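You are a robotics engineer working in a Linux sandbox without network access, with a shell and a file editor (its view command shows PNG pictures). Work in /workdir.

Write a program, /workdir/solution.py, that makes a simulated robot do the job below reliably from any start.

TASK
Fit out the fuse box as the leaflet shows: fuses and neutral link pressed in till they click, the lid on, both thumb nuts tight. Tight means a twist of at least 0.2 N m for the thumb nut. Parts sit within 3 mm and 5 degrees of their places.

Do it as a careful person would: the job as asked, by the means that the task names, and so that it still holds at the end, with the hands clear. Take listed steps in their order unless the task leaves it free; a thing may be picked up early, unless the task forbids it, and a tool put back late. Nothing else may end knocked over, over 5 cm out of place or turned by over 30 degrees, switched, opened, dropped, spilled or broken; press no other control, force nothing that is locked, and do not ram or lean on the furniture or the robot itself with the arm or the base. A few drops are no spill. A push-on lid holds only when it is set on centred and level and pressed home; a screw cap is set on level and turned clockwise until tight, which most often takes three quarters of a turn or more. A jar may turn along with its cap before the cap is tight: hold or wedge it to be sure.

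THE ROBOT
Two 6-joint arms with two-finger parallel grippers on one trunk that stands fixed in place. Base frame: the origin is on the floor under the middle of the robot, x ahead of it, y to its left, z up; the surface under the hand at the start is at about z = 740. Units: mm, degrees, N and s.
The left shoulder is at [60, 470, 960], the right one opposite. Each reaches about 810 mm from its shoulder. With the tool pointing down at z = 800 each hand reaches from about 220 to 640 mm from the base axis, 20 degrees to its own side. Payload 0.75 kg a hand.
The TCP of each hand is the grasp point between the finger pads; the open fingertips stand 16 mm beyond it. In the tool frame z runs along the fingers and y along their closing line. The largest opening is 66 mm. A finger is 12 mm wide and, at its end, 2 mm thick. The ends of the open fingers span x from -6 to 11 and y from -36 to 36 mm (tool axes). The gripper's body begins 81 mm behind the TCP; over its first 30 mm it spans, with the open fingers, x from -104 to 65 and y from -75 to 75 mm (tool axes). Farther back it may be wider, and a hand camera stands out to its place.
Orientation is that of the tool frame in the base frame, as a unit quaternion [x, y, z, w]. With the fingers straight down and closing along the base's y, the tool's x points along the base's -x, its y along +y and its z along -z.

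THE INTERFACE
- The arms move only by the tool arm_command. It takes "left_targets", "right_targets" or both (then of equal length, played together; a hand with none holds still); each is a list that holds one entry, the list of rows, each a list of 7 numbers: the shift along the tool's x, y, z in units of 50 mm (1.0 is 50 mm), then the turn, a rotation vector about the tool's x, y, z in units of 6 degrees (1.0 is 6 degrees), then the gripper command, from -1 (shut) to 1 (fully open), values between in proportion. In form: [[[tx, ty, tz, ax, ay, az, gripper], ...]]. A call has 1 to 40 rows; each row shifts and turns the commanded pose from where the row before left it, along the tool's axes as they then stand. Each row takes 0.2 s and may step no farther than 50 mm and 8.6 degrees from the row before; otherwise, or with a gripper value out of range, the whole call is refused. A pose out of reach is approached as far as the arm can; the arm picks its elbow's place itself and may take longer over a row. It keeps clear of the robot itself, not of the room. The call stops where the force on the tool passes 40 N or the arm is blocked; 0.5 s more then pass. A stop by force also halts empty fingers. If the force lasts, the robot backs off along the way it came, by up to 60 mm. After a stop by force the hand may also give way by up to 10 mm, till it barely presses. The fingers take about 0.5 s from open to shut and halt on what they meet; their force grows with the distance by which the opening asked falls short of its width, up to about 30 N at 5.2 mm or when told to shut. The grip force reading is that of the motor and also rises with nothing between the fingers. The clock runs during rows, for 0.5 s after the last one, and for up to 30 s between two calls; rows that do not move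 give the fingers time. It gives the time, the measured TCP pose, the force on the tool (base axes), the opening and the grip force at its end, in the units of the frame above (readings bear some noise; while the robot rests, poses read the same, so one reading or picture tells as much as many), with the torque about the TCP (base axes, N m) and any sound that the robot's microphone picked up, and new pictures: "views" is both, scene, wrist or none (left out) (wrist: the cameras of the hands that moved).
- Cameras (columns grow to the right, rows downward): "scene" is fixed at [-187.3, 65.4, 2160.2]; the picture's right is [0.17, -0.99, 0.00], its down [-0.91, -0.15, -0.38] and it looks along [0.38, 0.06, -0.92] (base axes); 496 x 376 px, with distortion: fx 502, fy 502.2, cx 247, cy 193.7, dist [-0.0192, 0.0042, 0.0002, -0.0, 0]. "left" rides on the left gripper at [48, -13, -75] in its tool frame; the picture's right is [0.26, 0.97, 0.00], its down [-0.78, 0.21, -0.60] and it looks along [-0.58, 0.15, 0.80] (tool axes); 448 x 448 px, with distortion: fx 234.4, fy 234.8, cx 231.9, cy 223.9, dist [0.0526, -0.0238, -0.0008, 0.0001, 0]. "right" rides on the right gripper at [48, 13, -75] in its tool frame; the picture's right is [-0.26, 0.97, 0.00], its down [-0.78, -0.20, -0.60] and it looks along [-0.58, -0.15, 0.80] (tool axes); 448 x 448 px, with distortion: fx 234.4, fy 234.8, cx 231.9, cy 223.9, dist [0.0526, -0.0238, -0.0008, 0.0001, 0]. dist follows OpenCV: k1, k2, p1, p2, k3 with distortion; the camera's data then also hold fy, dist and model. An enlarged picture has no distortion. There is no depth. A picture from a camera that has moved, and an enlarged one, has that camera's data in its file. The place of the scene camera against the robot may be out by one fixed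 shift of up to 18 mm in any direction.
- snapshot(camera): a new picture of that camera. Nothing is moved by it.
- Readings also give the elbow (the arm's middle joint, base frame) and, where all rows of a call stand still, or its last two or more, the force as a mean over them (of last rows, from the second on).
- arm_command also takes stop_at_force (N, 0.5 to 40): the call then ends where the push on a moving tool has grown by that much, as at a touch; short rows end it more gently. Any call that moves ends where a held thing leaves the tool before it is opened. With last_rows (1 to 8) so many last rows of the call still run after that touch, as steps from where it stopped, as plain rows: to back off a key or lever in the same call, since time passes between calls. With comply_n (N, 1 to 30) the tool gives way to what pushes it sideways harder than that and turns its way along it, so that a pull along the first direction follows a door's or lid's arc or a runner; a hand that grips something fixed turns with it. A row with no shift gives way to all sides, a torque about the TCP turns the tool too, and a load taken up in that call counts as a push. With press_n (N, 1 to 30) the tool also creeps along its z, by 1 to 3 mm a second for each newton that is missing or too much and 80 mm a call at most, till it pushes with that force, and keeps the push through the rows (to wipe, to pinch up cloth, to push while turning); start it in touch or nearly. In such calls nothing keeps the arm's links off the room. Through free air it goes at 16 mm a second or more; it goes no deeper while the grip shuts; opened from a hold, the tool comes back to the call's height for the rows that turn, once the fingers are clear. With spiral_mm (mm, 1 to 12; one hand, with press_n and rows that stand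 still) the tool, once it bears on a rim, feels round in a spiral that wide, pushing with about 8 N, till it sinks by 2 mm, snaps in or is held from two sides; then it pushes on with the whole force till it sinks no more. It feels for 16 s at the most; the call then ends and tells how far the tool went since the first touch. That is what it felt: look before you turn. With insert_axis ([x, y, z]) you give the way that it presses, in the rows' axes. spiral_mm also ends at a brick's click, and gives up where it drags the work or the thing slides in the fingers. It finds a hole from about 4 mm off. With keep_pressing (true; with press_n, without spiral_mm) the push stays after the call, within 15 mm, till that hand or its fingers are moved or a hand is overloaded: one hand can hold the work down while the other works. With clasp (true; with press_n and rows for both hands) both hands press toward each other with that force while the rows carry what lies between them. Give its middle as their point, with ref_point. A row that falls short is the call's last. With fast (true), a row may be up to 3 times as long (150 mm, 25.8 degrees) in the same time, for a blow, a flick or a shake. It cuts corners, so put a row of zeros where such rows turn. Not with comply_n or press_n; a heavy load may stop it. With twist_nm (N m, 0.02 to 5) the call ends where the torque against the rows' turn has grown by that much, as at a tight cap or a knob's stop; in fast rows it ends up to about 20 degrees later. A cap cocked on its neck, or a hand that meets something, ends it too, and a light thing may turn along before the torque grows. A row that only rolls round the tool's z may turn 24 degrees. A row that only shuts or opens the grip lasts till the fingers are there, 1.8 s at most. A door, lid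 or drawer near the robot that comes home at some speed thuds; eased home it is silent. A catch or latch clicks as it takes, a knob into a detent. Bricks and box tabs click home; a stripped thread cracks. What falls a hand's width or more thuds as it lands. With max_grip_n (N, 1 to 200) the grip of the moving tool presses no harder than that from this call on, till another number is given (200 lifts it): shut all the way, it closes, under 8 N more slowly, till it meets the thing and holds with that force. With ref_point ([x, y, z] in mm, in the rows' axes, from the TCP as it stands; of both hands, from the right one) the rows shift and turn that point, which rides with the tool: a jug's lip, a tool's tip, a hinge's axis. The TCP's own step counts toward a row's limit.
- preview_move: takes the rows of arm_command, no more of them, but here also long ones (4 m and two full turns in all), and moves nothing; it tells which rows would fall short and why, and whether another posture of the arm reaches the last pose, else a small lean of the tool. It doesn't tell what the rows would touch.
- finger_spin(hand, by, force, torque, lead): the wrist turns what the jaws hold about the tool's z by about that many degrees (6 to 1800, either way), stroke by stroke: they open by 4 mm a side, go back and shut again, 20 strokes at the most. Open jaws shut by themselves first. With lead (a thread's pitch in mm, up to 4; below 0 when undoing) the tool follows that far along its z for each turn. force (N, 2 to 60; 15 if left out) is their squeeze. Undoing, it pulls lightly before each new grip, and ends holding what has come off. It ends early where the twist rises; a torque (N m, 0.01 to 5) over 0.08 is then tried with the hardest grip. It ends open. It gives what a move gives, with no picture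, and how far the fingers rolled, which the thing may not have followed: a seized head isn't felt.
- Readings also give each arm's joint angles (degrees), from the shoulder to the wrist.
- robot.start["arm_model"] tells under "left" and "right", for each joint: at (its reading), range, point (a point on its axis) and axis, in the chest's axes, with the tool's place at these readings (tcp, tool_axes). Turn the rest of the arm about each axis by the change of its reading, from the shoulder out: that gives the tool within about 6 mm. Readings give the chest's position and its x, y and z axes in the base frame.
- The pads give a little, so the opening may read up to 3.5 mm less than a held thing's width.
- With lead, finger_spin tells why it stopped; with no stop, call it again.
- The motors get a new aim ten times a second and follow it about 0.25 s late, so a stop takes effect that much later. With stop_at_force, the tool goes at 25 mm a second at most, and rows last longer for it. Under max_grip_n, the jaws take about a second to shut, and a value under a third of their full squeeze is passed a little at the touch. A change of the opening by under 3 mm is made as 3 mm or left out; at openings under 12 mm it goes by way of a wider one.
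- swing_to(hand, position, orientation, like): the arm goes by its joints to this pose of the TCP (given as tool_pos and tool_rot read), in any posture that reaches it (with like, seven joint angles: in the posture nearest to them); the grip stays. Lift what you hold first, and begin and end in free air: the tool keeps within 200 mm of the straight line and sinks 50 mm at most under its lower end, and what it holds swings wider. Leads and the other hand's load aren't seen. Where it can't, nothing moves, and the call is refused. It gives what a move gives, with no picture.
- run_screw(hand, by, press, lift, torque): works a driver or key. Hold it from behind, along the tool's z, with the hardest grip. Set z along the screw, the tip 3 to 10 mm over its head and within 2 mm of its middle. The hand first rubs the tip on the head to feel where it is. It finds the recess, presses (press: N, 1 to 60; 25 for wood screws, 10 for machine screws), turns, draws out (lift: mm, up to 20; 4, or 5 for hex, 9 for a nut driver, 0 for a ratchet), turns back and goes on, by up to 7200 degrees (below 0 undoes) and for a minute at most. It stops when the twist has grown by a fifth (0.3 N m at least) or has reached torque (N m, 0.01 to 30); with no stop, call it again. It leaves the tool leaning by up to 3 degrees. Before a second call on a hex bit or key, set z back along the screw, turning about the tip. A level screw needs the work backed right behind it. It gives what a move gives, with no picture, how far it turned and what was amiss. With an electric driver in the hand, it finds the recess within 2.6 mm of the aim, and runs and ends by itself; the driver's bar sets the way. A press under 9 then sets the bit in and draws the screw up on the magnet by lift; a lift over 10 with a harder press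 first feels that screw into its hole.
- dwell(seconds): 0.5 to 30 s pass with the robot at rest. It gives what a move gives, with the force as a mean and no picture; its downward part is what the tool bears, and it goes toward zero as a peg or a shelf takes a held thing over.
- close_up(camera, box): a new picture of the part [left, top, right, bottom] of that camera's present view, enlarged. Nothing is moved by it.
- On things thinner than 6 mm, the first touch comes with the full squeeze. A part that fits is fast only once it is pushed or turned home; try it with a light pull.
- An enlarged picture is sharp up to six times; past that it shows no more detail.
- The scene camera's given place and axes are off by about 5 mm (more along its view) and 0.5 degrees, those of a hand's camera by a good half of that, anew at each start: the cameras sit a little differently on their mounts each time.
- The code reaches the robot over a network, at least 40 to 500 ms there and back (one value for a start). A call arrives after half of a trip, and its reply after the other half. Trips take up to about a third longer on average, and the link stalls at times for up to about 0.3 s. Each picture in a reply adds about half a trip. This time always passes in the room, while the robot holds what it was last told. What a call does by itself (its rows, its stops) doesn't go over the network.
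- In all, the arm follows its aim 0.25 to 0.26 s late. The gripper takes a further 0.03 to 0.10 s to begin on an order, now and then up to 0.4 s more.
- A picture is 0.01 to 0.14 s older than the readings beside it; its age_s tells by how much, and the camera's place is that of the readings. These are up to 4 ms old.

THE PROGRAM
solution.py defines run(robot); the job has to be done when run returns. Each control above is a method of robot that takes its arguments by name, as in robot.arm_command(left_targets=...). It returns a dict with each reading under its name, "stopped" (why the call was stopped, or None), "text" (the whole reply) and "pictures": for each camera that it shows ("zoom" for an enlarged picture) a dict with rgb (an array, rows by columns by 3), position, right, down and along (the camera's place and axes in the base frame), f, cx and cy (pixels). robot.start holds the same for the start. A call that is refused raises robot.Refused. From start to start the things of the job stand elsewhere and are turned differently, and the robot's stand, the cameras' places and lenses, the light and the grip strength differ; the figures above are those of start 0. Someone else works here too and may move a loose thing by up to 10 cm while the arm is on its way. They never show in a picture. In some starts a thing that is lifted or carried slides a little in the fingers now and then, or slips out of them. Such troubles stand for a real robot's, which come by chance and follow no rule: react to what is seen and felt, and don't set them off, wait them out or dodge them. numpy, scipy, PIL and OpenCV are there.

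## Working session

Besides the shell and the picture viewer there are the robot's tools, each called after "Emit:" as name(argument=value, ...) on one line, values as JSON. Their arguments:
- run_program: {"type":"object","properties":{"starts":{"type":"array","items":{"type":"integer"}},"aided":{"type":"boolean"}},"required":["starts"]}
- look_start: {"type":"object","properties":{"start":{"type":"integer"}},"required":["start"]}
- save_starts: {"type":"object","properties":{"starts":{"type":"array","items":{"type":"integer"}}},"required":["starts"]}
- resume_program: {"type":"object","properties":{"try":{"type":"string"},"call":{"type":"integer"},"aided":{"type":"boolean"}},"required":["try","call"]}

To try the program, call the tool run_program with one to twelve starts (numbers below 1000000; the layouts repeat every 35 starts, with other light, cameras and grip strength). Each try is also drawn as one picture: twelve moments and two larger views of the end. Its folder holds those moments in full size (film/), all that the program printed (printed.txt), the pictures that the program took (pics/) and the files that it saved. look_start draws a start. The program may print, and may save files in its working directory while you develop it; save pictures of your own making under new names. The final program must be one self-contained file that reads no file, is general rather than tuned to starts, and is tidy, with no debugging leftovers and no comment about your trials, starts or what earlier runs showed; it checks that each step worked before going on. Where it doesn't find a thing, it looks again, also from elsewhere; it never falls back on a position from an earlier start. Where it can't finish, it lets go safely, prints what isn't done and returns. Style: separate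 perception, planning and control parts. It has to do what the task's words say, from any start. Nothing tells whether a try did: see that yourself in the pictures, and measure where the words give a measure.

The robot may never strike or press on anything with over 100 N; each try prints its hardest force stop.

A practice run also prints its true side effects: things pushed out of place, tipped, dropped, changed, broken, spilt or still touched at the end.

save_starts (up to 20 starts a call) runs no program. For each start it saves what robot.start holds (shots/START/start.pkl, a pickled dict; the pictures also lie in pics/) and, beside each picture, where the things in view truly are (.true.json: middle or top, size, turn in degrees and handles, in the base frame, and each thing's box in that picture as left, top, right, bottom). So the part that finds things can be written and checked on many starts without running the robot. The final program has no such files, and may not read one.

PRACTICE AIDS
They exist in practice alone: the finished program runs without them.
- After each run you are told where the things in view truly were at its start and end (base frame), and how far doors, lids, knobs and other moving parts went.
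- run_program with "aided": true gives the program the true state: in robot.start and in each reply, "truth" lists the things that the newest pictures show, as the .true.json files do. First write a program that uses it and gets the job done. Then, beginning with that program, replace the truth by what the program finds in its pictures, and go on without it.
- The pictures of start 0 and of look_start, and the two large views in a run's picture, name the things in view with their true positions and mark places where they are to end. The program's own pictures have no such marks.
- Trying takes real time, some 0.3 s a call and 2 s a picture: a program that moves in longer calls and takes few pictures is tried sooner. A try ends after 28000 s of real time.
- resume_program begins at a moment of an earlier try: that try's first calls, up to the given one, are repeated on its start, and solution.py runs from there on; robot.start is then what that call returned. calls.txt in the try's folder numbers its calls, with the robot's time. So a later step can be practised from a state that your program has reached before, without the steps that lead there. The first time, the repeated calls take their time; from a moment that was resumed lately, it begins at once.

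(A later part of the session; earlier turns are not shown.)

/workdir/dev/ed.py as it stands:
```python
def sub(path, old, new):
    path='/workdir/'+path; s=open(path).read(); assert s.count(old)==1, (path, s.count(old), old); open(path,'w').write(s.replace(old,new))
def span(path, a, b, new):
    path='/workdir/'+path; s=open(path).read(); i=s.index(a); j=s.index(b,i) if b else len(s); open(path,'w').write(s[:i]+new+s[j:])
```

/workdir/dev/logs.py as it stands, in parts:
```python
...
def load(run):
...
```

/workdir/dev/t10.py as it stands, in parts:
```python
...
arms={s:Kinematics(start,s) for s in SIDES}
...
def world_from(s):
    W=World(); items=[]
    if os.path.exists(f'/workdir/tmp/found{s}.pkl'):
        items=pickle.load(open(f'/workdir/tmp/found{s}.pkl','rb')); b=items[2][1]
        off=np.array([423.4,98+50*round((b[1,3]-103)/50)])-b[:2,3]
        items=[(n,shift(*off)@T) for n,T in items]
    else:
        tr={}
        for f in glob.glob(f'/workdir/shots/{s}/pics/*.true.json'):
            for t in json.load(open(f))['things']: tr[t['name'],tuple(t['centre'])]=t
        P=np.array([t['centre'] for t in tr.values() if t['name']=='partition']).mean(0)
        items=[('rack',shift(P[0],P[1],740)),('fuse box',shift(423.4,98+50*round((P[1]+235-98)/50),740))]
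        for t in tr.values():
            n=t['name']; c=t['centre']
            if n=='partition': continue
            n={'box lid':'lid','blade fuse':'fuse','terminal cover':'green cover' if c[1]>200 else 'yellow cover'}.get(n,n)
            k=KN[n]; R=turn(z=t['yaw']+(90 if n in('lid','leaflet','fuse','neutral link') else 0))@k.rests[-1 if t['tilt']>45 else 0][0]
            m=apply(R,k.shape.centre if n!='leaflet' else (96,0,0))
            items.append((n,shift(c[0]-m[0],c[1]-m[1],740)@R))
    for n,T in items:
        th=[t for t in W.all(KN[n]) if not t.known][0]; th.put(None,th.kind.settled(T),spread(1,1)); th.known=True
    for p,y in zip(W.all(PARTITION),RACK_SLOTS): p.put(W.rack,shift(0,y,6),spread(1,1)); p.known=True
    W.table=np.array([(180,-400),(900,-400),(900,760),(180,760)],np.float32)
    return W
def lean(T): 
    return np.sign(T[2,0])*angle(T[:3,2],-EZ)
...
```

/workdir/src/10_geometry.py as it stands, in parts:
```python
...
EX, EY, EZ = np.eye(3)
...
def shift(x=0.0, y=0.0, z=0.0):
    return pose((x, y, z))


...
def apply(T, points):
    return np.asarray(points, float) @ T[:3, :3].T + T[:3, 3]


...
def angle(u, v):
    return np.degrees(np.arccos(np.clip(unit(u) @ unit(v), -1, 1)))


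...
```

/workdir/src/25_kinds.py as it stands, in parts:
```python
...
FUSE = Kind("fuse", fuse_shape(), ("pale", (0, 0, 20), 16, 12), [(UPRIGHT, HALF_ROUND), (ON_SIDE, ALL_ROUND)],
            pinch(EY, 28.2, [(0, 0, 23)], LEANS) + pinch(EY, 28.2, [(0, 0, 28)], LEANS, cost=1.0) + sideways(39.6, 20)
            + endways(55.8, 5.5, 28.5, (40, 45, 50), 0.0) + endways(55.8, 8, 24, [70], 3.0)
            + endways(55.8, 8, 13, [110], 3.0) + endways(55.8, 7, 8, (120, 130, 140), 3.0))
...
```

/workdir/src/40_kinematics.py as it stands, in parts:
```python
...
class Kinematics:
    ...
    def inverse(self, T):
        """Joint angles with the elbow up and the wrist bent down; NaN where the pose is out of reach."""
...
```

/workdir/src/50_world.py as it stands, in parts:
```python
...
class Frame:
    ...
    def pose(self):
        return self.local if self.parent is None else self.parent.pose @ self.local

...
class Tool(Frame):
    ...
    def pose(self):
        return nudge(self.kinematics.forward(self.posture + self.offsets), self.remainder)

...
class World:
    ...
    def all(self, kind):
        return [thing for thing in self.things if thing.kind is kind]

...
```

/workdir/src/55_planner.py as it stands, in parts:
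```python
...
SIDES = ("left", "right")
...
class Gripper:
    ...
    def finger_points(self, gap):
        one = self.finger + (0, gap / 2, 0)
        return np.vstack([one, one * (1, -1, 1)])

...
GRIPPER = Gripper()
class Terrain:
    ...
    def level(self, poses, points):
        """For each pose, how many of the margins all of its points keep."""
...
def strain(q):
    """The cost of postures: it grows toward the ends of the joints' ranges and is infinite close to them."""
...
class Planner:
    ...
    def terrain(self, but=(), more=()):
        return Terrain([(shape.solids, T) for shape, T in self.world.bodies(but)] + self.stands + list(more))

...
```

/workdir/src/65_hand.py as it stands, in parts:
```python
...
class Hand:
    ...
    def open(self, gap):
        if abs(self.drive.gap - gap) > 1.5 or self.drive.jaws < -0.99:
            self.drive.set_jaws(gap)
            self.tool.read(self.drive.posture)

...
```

View /workdir/tmp/a.png

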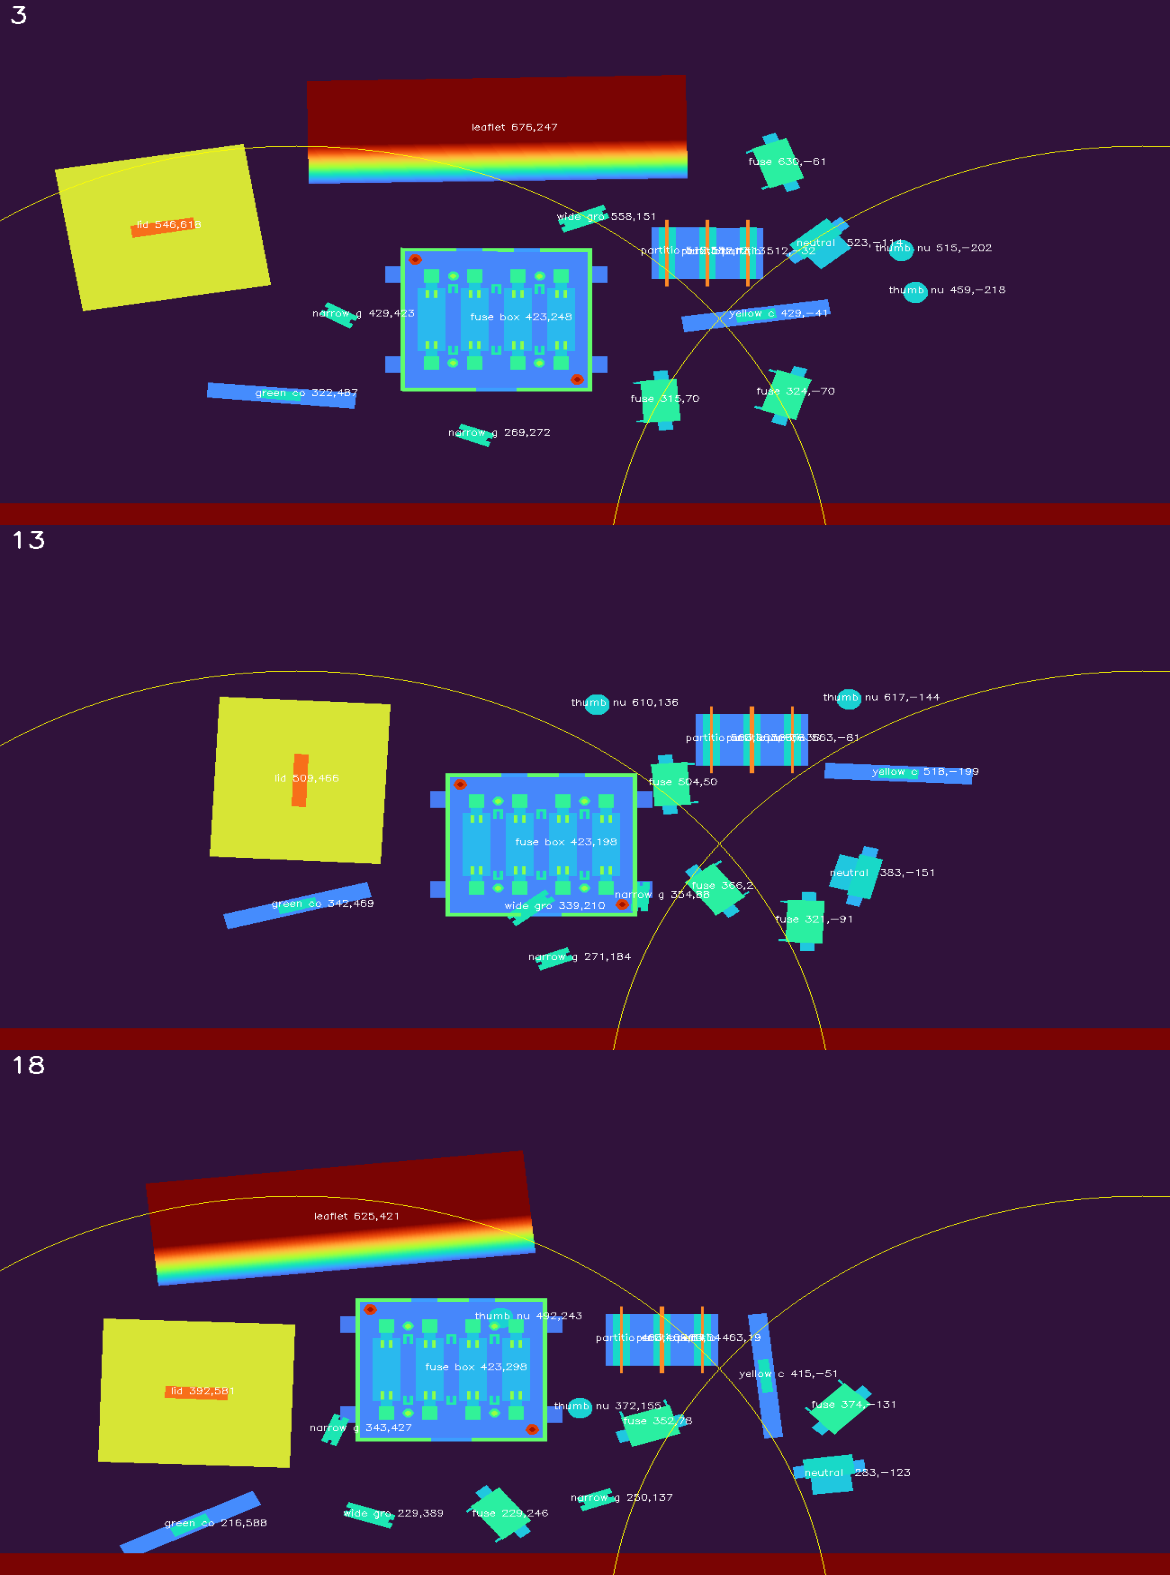

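View /workdir/tmp/b.png

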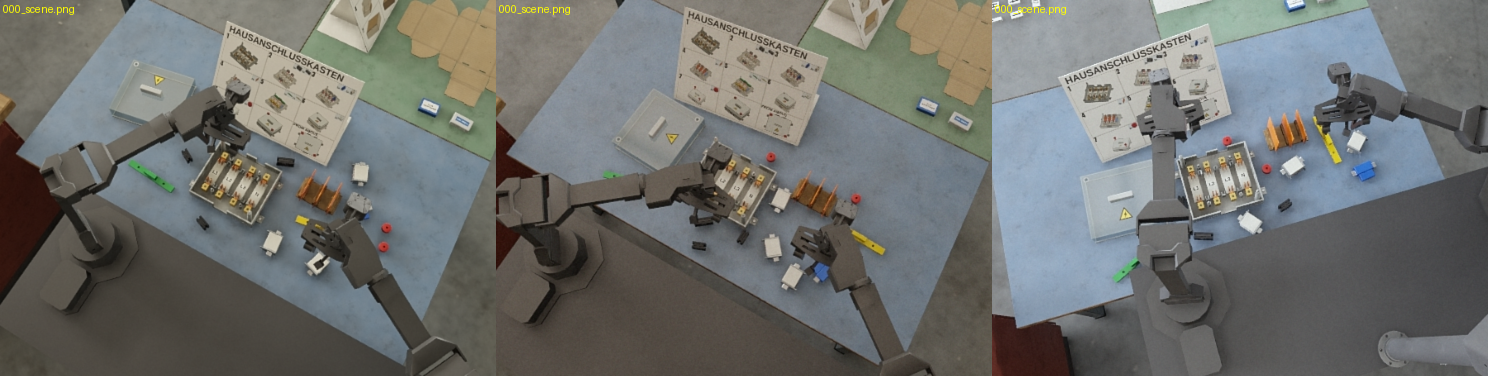

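```bash
cd /workdir/dev; python3 - <<'EOF'
from ed import *
sub('dev/t10.py',"shift(423.4,98+50*round((P[1]+235-98)/50),740))]","shift(P[0]-90,50*round((P[1]+237)/50),740))]")
sub('dev/t10.py',"off=np.array([423.4,98+50*round((b[1,3]-103)/50)])-b[:2,3]","off=np.array([23+50*round((b[0,3]-28)/50),50*round((b[1,3]-5)/50)])-b[:2,3]")
EOF
cat > t12.py <<'EOF'
from t10 import *
W=world_from(3); P=Planner(W,arms)
t=max(W.all(FUSE),key=lambda t:t.pose[0,3]); ter=P.terrain([t]); print(apply(t.pose,t.shape.centre), t.pose)
for side in SIDES:
    for g in FUSE.grips:
        T=t.pose@g.pose
        if abs(T[2,1])>0.2 or angle(T[:3,2],-EZ)>63: continue
        q=arms[side].inverse(T)
        if np.isfinite(q).all(): print(side,g.width,round(lean(T)),q,strain(q),np.isfinite(arms[side].inverse(shift(z=40)@T)[2]),ter.level(T,GRIPPER.body),ter.level(T,GRIPPER.finger_points(g.to_take)))
EOF
python3 t12.py; python3 t10.py 13 18 | cut -c1-700
python3 - <<'EOF'
import json,glob,numpy as np
for s in range(20):
    tr={}
    for f in glob.glob(f'/workdir/shots/{s}/pics/*.true.json'):
        for t in json.load(open(f))['things']: tr[t['name'],tuple(t['centre'])]=t
    P=np.array([t['centre'] for t in tr.values() if t['name']=='partition']).mean(0)
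    far=sorted([(min(np.hypot(c[0]-60,c[1]-470),np.hypot(c[0]-60,c[1]+470)).round(),n,c[:2],t['yaw'],t['tilt']) for (n,c),t in tr.items() if n not in('leaflet','partition')])[-2:]
    print(s,'box',P[0]-90,round(P[1]+237),far)
EOF
```

```text
[629.85 -59.31 754.5 ] [[ -0.94   0.    -0.34 637.94]
 [ -0.34   0.     0.94 -81.8 ]
 [  0.     1.    -0.   754.5 ]
 [  0.     0.     0.     1.  ]]
right 39.6 50 [  40.26   60.62   62.63  -61.7    17.71 -105.98] 4.822101115814876 True [0] [2]
right 39.6 -50 [ 40.1   60.78  61.06 -57.85  18.29  69.87] 4.694808724228823 True [0] [2]
right 39.6 40 [  39.34   62.79   52.11  -26.05   29.31 -141.7 ] 4.665564916121539 True [0] [2]
right 39.6 -40 [ 39.16  63.61  49.47 -24.52  30.89  36.44] 4.543342886446953 True [0] [2]
right 39.6 30 [  38.36   70.1    32.63  -12.13   49.21 -155.8 ] inf True [2] [1]
right 39.6 -30 [ 38.17  73.14  25.77 -11.39  52.91  22.98] inf True [0] [2]
13 box y 200 12s 26 moves far left g:L11(10,10) far right g:L11(-20,-20) near g:L9(0,0) fuse L1:R22(40,-50)>L8(0,0) fuse L2:L40(-20,-20)>R23(-45,45)>L10(-10,-10) fuse L3:L22(-45,45)>L10(0,0) link:R25(30,-60)>L8(0,0) p 1:R34(50,30)^L14(-40,-20) p 2:R31(-50,-30)^L14(40,20) p 3:R30(50,40)^L15(30,20) green:L8(0,0) yellow:R17(-10,-10)>L8(10,10) lid:L8(0,0) far nut:R24(-30,-30)>L11(0,0) near nut:L38(-30,-30)>L11(0,0)
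18 box y 300 10s 26 moves far left g:L27(-20,-20)>L8(0,0) far right g:L18(30,30) near g:L25(20,20)>L8(0,0) fuse L1:L54(-20,-20)>L29(-50,40)>L9(10,10) fuse L2:R33(0,0)>R22(45,-45)>L10(10,10) fuse L3:L33(0,0)>R22(45,-45)>L10(0,0) link:R30(0,0)>L19(-45,45) p 1:L10(0,0) p 2:L11(0,0) p 3:L14(20,20) green:L13(20,20) yellow:L13(-30,-30) lid:L8(0,0) far nut:L22(0,0)>L11(0,0) near nut:L25(-15,-15)>L11(0,0)
0 box 423.0 251 [(np.float64(567.0), 'thumb nut', (492.0, -103.0), 29.0, 0), (np.float64(573.0), 'blade fuse', (419.0, -23.0), -17.0, 90)]
1 box 423.0 102 [(np.float64(515.0), 'blade fuse', (380.0, -66.0), -79.0, 90), (np.float64(618.0), 'narrow grommet', (539.0, 79.0), 137.0, 0)]
2 box 423.0 201 [(np.float64(558.0), 'blade fuse', (417.0, -41.0), -3.0, 90), (np.float64(644.0), 'thumb nut', (634.0, -179.0), -176.0, 0)]
3 box 423.0 251 [(np.float64(590.0), 'wide grommet', (558.0, 153.0), 112.0, 0), (np.float64(704.0), 'blade fuse', (632.0, -60.0), -70.0, 90)]
4 box 423.0 201 [(np.float64(616.0), 'wide grommet', (563.0, 115.0), 59.0, 0), (np.float64(661.0), 'thumb nut', (591.0, -77.0), 74.0, 0)]
5 box 473.0 102 [(np.float64(540.0), 'narrow grommet', (429.0, -76.0), -163.0, 0), (np.float64(652.0), 'thumb nut', (695.0, -321.0), 95.0, 0)]
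6 box 423.0 251 [(np.float64(551.0), 'thumb nut', (443.0, -74.0), -3.0, 0), (np.float64(571.0), 'blade fuse', (505.0, 112.0), -77.0, 90)]
7 box 423.0 201 [(np.float64(573.0), 'wide grommet', (406.0, 13.0), 80.0, 0), (np.float64(582.0), 'narrow grommet', (558.0, 169.0), 67.0, 0)]
8 box 423.0 151 [(np.float64(553.0), 'thumb nut', (579.0, -279.0), 91.0, 0), (np.float64(616.0), 'neutral link', (618.0, -210.0), -79.0, 90)]
9 box 423.0 251 [(np.float64(601.0), 'blade fuse', (567.0, 147.0), -9.0, 90), (np.float64(691.0), 'blade fuse', (669.0, -144.0), -152.0, 90)]
10 box 423.0 201 [(np.float64(543.0), 'thumb nut', (372.0, 25.0), -36.0, 0), (np.float64(617.0), 'thumb nut', (581.0, 139.0), 67.0, 0)]
11 box 423.0 101 [(np.float64(512.0), 'blade fuse', (370.0, -62.0), 59.0, 90), (np.float64(541.0), 'neutral link', (589.0, -357.0), -112.0, 90)]
12 box 423.0 102 [(np.float64(518.0), 'thumb nut', (543.0, -282.0), 62.0, 0), (np.float64(592.0), 'narrow grommet', (545.0, 131.0), -156.0, 0)]
13 box 473.0 201 [(np.float64(643.0), 'thumb nut', (610.0, 136.0), 86.0, 0), (np.float64(645.0), 'thumb nut', (617.0, -144.0), -19.0, 0)]
14 box 423.0 251 [(np.float64(579.0), 'narrow grommet', (555.0, 169.0), -175.0, 0), (np.float64(716.0), 'thumb nut', (647.0, -60.0), -149.0, 0)]
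15 box 423.0 201 [(np.float64(623.0), 'narrow grommet', (599.0, 158.0), 75.0, 0), (np.float64(648.0), 'blade fuse', (567.0, 67.0), 39.0, 90)]
16 box 423.0 102 [(np.float64(508.0), 'wide grommet', (269.0, 7.0), 113.0, 0), (np.float64(581.0), 'thumb nut', (616.0, -302.0), -108.0, 0)]
17 box 423.0 151 [(np.float64(554.0), 'terminal cover', (565.0, -242.0), 89.0, 0), (np.float64(621.0), 'thumb nut', (567.0, 112.0), 118.0, 0)]
18 box 373.0 301 [(np.float64(489.0), 'blade fuse', (352.0, 78.0), 18.0, 90), (np.float64(549.0), 'terminal cover', (415.0, -51.0), 6.0, 0)]
19 box 473.0 251 [(np.float64(614.0), 'terminal cover', (485.0, 27.0), -96.0, 0), (np.float64(632.0), 'thumb nut', (625.0, 187.0), 112.0, 0)]
```

```bash
cd /workdir && wc -l src/*.py && cat dev/cfg.json
```

```text
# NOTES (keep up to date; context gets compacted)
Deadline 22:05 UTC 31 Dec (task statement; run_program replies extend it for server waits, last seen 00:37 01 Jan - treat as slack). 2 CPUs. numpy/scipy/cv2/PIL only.
   168 src/10_geometry.py
   124 src/20_shapes.py
   155 src/25_kinds.py
   259 src/30_vision.py
   139 src/35_plan_view.py
    79 src/40_kinematics.py
   250 src/50_world.py
   281 src/55_planner.py
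   119 src/60_drive.py
   110 src/65_hand.py
   389 src/70_job.py
  2073 total
{"only": {"0":["fuse L2","partition 3"],"1":["link","green"],"2":["partition 1", "partition 2","yellow"],"8":["lid","far thumb"]}}
```

```bash
cd /workdir && cat src/70_job.py
```

```text
# =====================================================================================
# The job: the leaflet's steps, each done, checked and, if need be, done again.
# =====================================================================================

ON_TABLE, IN_HAND, IN_SEAT = spread(9, 9, 0.2, 0.2, 0.2, 12), spread(3, 0.4, 4, 1, 11, 0.8), spread(2, 2, 6, 3, 3, 2)
TIGHT = 0.4


class Job:
    def __init__(self, robot):
        self.robot, self.world = robot, World()
        self.hands = {side: Hand(robot, side, self.world) for side in SIDES}
        self.planner = Planner(self.world, {side: hand.drive.kinematics for side, hand in self.hands.items()})
        self.done = []

    # ---- getting about

    def travel(self, hand, T, terrain):
        last = hand.tool.reading_for(T) + hand.tool.offsets
        if not np.isfinite(last).all():
            raise Trouble("out of reach")
        path = self.planner.path(hand.side, hand.drive.posture + hand.tool.offsets, last, hand.bulk(), terrain)
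        hand.follow(path - hand.tool.offsets)

    def clear_above(self, hand, T, terrain):
        """The pose, raised until the hand and its load have room all round."""
        poses = np.array([shift(z=rise) @ T for rise in range(0, 150, 5)])
        poses = poses[np.isfinite(hand.tool.reading_for(poses)[:, 2])]
        if not len(poses):
            raise Trouble("out of reach")
        return poses[np.argmax(np.minimum(terrain.level(poses, hand.bulk()), 4))]

    def park(self, hand):
        """Takes a hand out to its side, clear of the other arm and of the scene camera's view."""
        if not hand.parked:
            sign = 1 if hand.side == "left" else -1
            arm = hand.drive.kinematics
            q = arm.inverse(pose((220, 760 * sign, 1100), rot(60 * sign * EZ) @ DOWN))
            q[5] = np.clip(hand.drive.posture[5], -90, 90)
            self.travel(hand, arm.forward(q), self.planner.terrain([hand.load]))
            hand.parked = True

    def other(self, hand):
        return self.hands[SIDES[hand.side == "left"]]

    # ---- looking

    def fingers(self):
        return [hand.fingers() for hand in self.hands.values() if not hand.parked]

    def look(self, hand, thing, leeway):
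        """Takes a picture and updates the box and a thing from it. Tells whether the thing was seen."""
        view = hand.picture()
        self.world.observe(view, hand.camera, self.world.box, self.fingers())
        return self.world.observe(view, hand.camera, thing, self.fingers(), leeway)

    def examine(self, hand, thing):
        """Has a close look at a thing that is to be picked up. Tells whether it lies as was thought."""
        world, view, before = self.world, hand.picture(), thing.pose
        world.observe(view, hand.camera, world.box, self.fingers())
        fit = world.locate(view, hand.camera, thing, self.fingers(), ON_TABLE)
        if fit.support < SURE and thing.parent is None and world.recognise(view, hand.camera, thing, self.fingers(), fit):
            return False
        if fit.count < FEW_POINTS or fit.support < SEEN:
            raise Trouble(f"the {thing.kind.name} isn't where it was")
        world.update(view, hand.camera, thing, fit, ON_TABLE)
        for other in world.things:
            gap = np.linalg.norm((other.pose - thing.pose)[:2, 3]) - other.shape.radius - thing.shape.radius
            if other.known and other is not thing and other.kind.grips and other.seat is None and gap < 15:
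                world.observe(view, hand.camera, other, self.fingers())
        return np.linalg.norm(between(before, thing.pose)) < 14

    def overhead_view(self):
        """The table from above, joined from enlarged pictures of the scene camera."""
        whole = View(self.robot.snapshot(camera="scene")["pictures"]["scene"])
        points = np.array([(x, y, TABLE_Z) for x in range(200, 741, 20) for y in range(-470, 771, 20)])
        pixels = whole.project(apply(inv(whole.pose), points))
        pixels, size = pixels[whole.shows(pixels, 0)], whole.size * whole.f / 1500
        views = [whole]
        for left in np.arange(pixels[:, 0].min(), pixels[:, 0].max(), size[0] - 3):
            rows = pixels[(pixels[:, 0] >= left) & (pixels[:, 0] < left + size[0]), 1]
            for upper in np.arange(rows.min(), rows.max(), size[1] - 3):
                corner = np.minimum((left, upper), whole.size - size)
                reply = self.robot.close_up(camera="scene", box=np.r_[corner, corner + size].astype(int).tolist())
                views.append(View(reply["pictures"]["zoom"]))
        return top_view(views)

    def survey(self):
        """Checks from above that the loose things are where they were, and finds those that aren't."""
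        world = self.world
        for hand in self.hands.values():
            self.park(hand)
        top = self.overhead_view()
        if world.table is None:
            world.overhead.put(None, top.pose, spread(12, 0.5))
        top.pose = world.overhead.pose
        for thing in world.things:
            if thing.known and thing.parent is None and thing is not world.box:
                thing.known = world.observe(top, world.overhead, thing, leeway=ON_TABLE) is not False
        finder = world.discover(top, world.overhead)
        if world.table is None:
            corners = top.rays(cv2.convexHull(cv2.findNonZero(finder.table))[:, 0]) * top.f
            world.table = apply(top.pose, corners)[:, :2].astype(np.float32)

    def calibrate(self, hand, thing, looks):
        """Ties a hand, its camera and the scene camera together by looking at a thing from several sides."""
        self.park(self.other(hand))
        terrain, rolls = self.planner.terrain(), []
        for T in self.planner.viewpoints(hand.side, hand.mount, apply(thing.pose, thing.shape.centre), 270, terrain):
            roll = hand.tool.reading_for(T)[5]
            if len(rolls) < looks and all(abs(roll - other) > 70 for other in rolls):
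                rolls.append(roll)
                hand.open(FULL_GAP - 15 * len(rolls))
                self.travel(hand, T, terrain)
                view, fingers = hand.picture(), hand.fingers()
                fit = self.world.match(view, hand.camera, hand.tool, fingers[0], ())
                if fit.support > SEEN:
                    self.world.accept(view, hand.camera, hand.tool, fingers[0], fit)
                self.world.observe(view, hand.camera, thing, [hand.fingers()])
                for near in self.world.things:
                    if near.known and near is not thing and near.kind is not LEAFLET:
                        self.world.observe(view, hand.camera, near, [hand.fingers()])

    # ---- handling

    def take(self, hand, thing, grip):
        """Picks a thing up. Returns with an empty hand if it doesn't lie as the plan supposed."""
        self.park(self.other(hand))
        terrain = self.planner.terrain()
        hand.open(grip.to_take)
        self.travel(hand, self.clear_above(hand, shift(z=25) @ thing.pose @ grip.pose @ shift(z=-55), terrain), terrain)
        if not self.examine(hand, thing):
            return
        top = apply(thing.pose, thing.shape.points)[:, 2].max()
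        rise = top + 9 - apply(thing.pose @ grip.pose, TIP)[2]
        hand.line(shift(z=rise) @ thing.pose @ grip.pose, 12.0)
        if not self.examine(hand, thing):
            return self.withdraw(hand)
        hand.settle(shift(z=rise) @ thing.pose @ grip.pose, 2.0)
        if not hand.lower(thing.pose @ grip.pose):
            raise Trouble(f"something is in the way of the fingers at the {thing.kind.name}")
        hand.settle(thing.pose @ grip.pose, 1.3, 2)
        self.grasp(hand, thing, grip)
        self.withdraw(hand)

    def grasp(self, hand, thing, grip):
        """Shuts the fingers on a thing, which they centre and square up."""
        offset = between(inv(grip.pose), inv(hand.pose) @ thing.pose)
        if not -5 < hand.shut() - grip.width < 2.5 or hand.drive.gap < 0.3:
            raise Trouble(f"the fingers didn't close on the {thing.kind.name}")
        thing.put(hand.tool, nudge(inv(grip.pose), offset * (1, 0, 1, 0, 1, 0)), spread(1.0, 0.6, 1.0, 1.5, 2.0, 1.2))
        hand.carry(thing, grip)

    def check_load(self, hand):
        """Looks at how the thing sits in the fingers now."""
        thing = hand.load
        if not hand.holds():
            raise Trouble(f"the {thing.kind.name} has left the fingers")
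        pivot = lever(thing.local[:3, 3] - TIP + 6 * EZ)
        thing.doubt(pivot @ spread(0.3, 0.1, 0.3, 0.2, 0.6, 0.2) @ pivot.T)
        return self.look(hand, thing, pivot @ IN_HAND @ pivot.T)

    def release(self, hand, gap, parent):
        thing = hand.load
        thing.ride(parent)
        hand.carry(None)
        hand.open(gap)
        return thing

    def withdraw(self, hand):
        """Lifts the hand straight up until it has room."""
        hand.line(self.clear_above(hand, shift(z=20) @ hand.pose, self.planner.terrain([hand.load])), 8.0)

    def put_down(self, hand, target):
        """Sets the held thing down on the table."""
        thing = hand.load
        terrain = self.planner.terrain([thing])
        self.travel(hand, self.clear_above(hand, shift(z=30) @ target @ inv(thing.local), terrain), terrain)
        self.check_load(hand)
        T = target @ inv(thing.local)
        if not hand.lower(shift(z=6) @ T, 22.0):
            raise Trouble("the place on the table isn't free")
        hand.line(shift(z=-3.5) @ T, 2.5, 0)
        self.release(hand, hand.grip.to_take, None)
        thing.doubt(spread(1.5, 1.5, 3, 4, 4, 2))
        thing.rest()
        self.withdraw(hand)

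    def hand_over(self, giver, move):
        """Passes the held thing to the other hand."""
        thing, taker, grip = giver.load, self.other(giver), move.onward
        self.travel(giver, move.target @ inv(thing.local), self.planner.terrain([thing]))
        self.check_load(giver)
        giver.settle(move.target @ inv(thing.local), 3.0)
        taker.open(grip.to_take + 6)
        terrain = self.planner.terrain(more=[(GRIPPER.solids(giver.drive.gap), giver.pose)])
        self.travel(taker, thing.pose @ grip.pose @ shift(z=-75), terrain)
        for back in (28, 0):
            if not self.look(taker, thing, IN_HAND):
                raise Trouble(f"the {thing.kind.name} can't be seen in the other hand")
            taker.line(thing.pose @ grip.pose @ shift(z=-back), 9.0)
        taker.settle(thing.pose @ grip.pose, 1.2)
        self.grasp(taker, thing, grip)
        giver.carry(None)
        giver.open(20)
        giver.line(giver.pose @ shift(z=-70), 12.0)
        self.park(giver)

    def fit(self, hand, seat, target):
        """Brings the held thing into its seat."""
        thing, box = hand.load, self.world.box
        local = min((seat.pose @ twin for twin in thing.kind.twins),
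                    key=lambda T: np.linalg.norm(between(box.pose @ T, target)[3:]))

        def goal(offset=np.eye(4)):
            """The tool's pose for the thing to be at an offset from its seat, by what is known now."""
            return box.pose @ local @ offset @ inv(thing.local)

        def miss():
            return inv(box.pose @ local) @ thing.pose

        if thing.kind is NUT:
            local = local @ turn(z=2 * ROLL_LIMIT - hand.roll_room(goal()))
            self.catch_thread(hand, seat, goal)
        else:
            clicks = hand.drive.clicks
            self.enter(hand, seat, goal, miss)
            self.press(hand, seat, goal, miss, clicks)
        self.release(hand, hand.grip.to_leave, box)
        thing.doubt(spread(0.7, 1.0))
        if thing.kind is NUT:
            self.screw_down(hand, seat)
            thing.put(box, seat.pose, spread(1.0, 1.0))
        self.withdraw(hand)
        self.look(hand, thing, IN_SEAT)
        thing.seat = seat
        print(seat.name, np.round(between(np.eye(4), miss()), 1))

    def hover(self, hand, goal, offset):
        """Brings the held thing to an offset from its seat, just above the mouth, looking twice on the way."""
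        terrain = self.planner.terrain([hand.load])
        self.travel(hand, self.clear_above(hand, shift(z=15) @ goal(offset), terrain), terrain)
        self.check_load(hand)
        hand.settle(shift(z=max(hand.above(goal(offset)), 8)) @ goal(offset), 4.0)
        if not hand.lower(shift(z=1) @ goal(offset), 30.0):
            raise Trouble(f"something is in the way of the {hand.load.kind.name}")
        self.check_load(hand)
        hand.settle(goal(offset), 1.2)

    def enter(self, hand, seat, goal, miss):
        """Leads the held thing into the mouth of its seat, more boldly each time that it meets the rim."""
        thing = hand.load
        terrain, costs = self.planner.terrain([thing]), {}
        for end in SIGNS:
            tools = np.array([goal(T) for T in seat.way_in(end, 0)[::4]])
            costs[end] = self.planner.tool_costs(hand.side, tools, np.full(len(tools), hand.drive.gap), terrain, 0).mean()
        ends = sorted(SIGNS, key=costs.get)
        for attempt in range(5):
            way = seat.way_in(ends[attempt % 2 if costs[ends[1]] < costs[ends[0]] + 5 else 0], 0.9 * attempt)
            self.hover(hand, goal, way[0])
            hand.trace([goal(T) for T in way[1:]], np.zeros((len(way) - 1, 3)))
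            if self.check_load(hand) and seat.receives(miss(), way[-1]):
                return
            hand.line(shift(z=max(seat.entry + 12 - miss()[2, 3], 8)) @ hand.pose, push=0)
        raise Trouble(f"the {thing.kind.name} didn't enter")

    def press(self, hand, seat, goal, miss, clicks):
        """Slides the held thing down its seat and presses it home, harder if need be."""
        for _ in range(2):
            if hand.above(goal()) > 4 or np.linalg.norm(between(hand.pose, goal())[:2]) > 1.2:
                hand.line(goal(shift(z=min(3, hand.above(goal())))), 3.0, 0)
        hand.line(goal(shift(z=-1)), 2.0, 4.0, 3)
        for force in seat.presses:
            hand.line(hand.pose, push=force, least=6)
            hand.ease()
            self.check_load(hand)
            print(seat.name, "held", force, np.round(between(np.eye(4), miss()), 1), hand.drive.clicks - clicks)
            if hand.drive.clicks > clicks if seat.clicks else seat.holds(miss(), 1.0 if force == seat.presses[-1] else 0.65):
                return
            hand.line(goal(shift(z=miss()[2, 3] - 1)), push=4.0, least=3)
        raise Trouble(f"the {hand.load.kind.name} didn't go home")

    def catch_thread(self, hand, seat, goal):
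        """Sets the held nut on its stud and gives it a first turn, after which it has to resist a pull."""
        for _ in range(4):
            self.hover(hand, goal, shift(z=seat.entry + 4))
            hand.line(goal(shift(z=seat.entry - 4)), 2.0, 2.0)
            hand.roll(hand.roll_room(), twist_nm=TIGHT / 2)
            low = hand.pose
            hand.line(low, push=-9.0, least=4)
            if hand.above(low) < 3.5:
                return hand.line(low, push=0, least=3)
            hand.line(shift(z=12) @ hand.pose, push=0)
        raise Trouble("the thumb nut didn't catch on its thread")

    def regrip(self, hand, seat, squeeze):
        """Rolls the open fingers back round a nut on its stud and shuts them again."""
        hand.open(NUT_WIDTH + 14)
        hand.roll(hand.roll_room() - 2 * ROLL_LIMIT)
        T = self.world.box.pose @ seat.pose @ pose((0, 0, 6.5 + TIP[2]), DOWN)
        hand.settle(T @ turn(z=heading(inv(T) @ hand.pose)), 1.6, 2)
        if abs(hand.shut(squeeze) - NUT_WIDTH + 1.5) > 3.5:
            raise Trouble("the fingers didn't close on the thumb nut")

    def screw_down(self, hand, seat):
        """Runs a nut down with a light grip, which slips when it is home, and tightens it with a firm one."""
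        for _ in range(16):
            self.regrip(hand, seat, 12.0)
            if not hand.roll(hand.roll_room(), twist_nm=0.1):
                self.regrip(hand, seat, FULL_SQUEEZE)
                for step in range(8):
                    hand.roll(6.0, 3.5)
                    if hand.drive.twist > (TIGHT if step < 6 else 0.8 * TIGHT):
                        return hand.open(NUT_WIDTH + 14)
        raise Trouble("the thumb nut doesn't get tight")

    def recover(self):
        """Gets the hands free after a step went wrong, and takes stock."""
        for hand in self.hands.values():
            if hand.parked:
                continue
            if hand.load and not hand.holds():
                hand.load.known = False
                hand.load.ride(None)
                hand.carry(None)
            if hand.load is None and hand.drive.jaws < -0.99:
                hand.open(max(hand.drive.gap + 7, 14))
            self.withdraw(hand)
        if not any(hand.load for hand in self.hands.values()):
            self.survey()

    # ---- the steps

    def choose(self, seat):
        """The thing that is easiest to bring to a seat, and the first move."""
        held = {hand.load: (hand.side, hand.grip) for hand in self.hands.values() if hand.load}
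        options = [(self.planner.next_move(thing, seat, self.planner.terrain([thing]), held.get(thing)), thing)
                   for thing in held or self.world.all(seat.kind) if thing.known and thing.seat is None]
        options = [option for option in options if option[0]]
        if not options:
            raise Trouble(f"no way to bring a {seat.kind.name} to its seat")
        return min(options, key=lambda option: option[0].cost)

    def carry(self, seat, thing, move):
        hand = self.hands[move.side]
        if hand.load is None:
            self.take(hand, thing, move.grip)
        if hand.load is None:
            return
        if move.final:
            self.fit(hand, seat, move.target)
        elif move.onward:
            self.hand_over(hand, move)
        else:
            self.put_down(hand, move.target)

    def fill(self, seat):
        """Brings a thing into a seat. Tells whether that worked."""
        setbacks, upset = 0, False
        while not any(thing.seat is seat for thing in self.world.things):
            try:
                if upset:
                    self.recover()
                upset = False
                move, thing = self.choose(seat)
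                self.carry(seat, thing, move)
            except Trouble as trouble:
                print(f"{seat.name}: {trouble}")
                setbacks, upset = setbacks + 1, True
                if setbacks > 3:
                    return False
        return True

    def work(self):
        if self.world.table is None:
            self.survey()
            self.calibrate(self.hands["right"], self.world.rack, 2)
            self.calibrate(self.hands["left"], self.world.box, 3)
        for seat in itertools.chain(*STEPS):
            if seat not in self.done:
                if not self.fill(seat):
                    return
                self.done.append(seat)


def run(robot):
    Job(robot).work()
```

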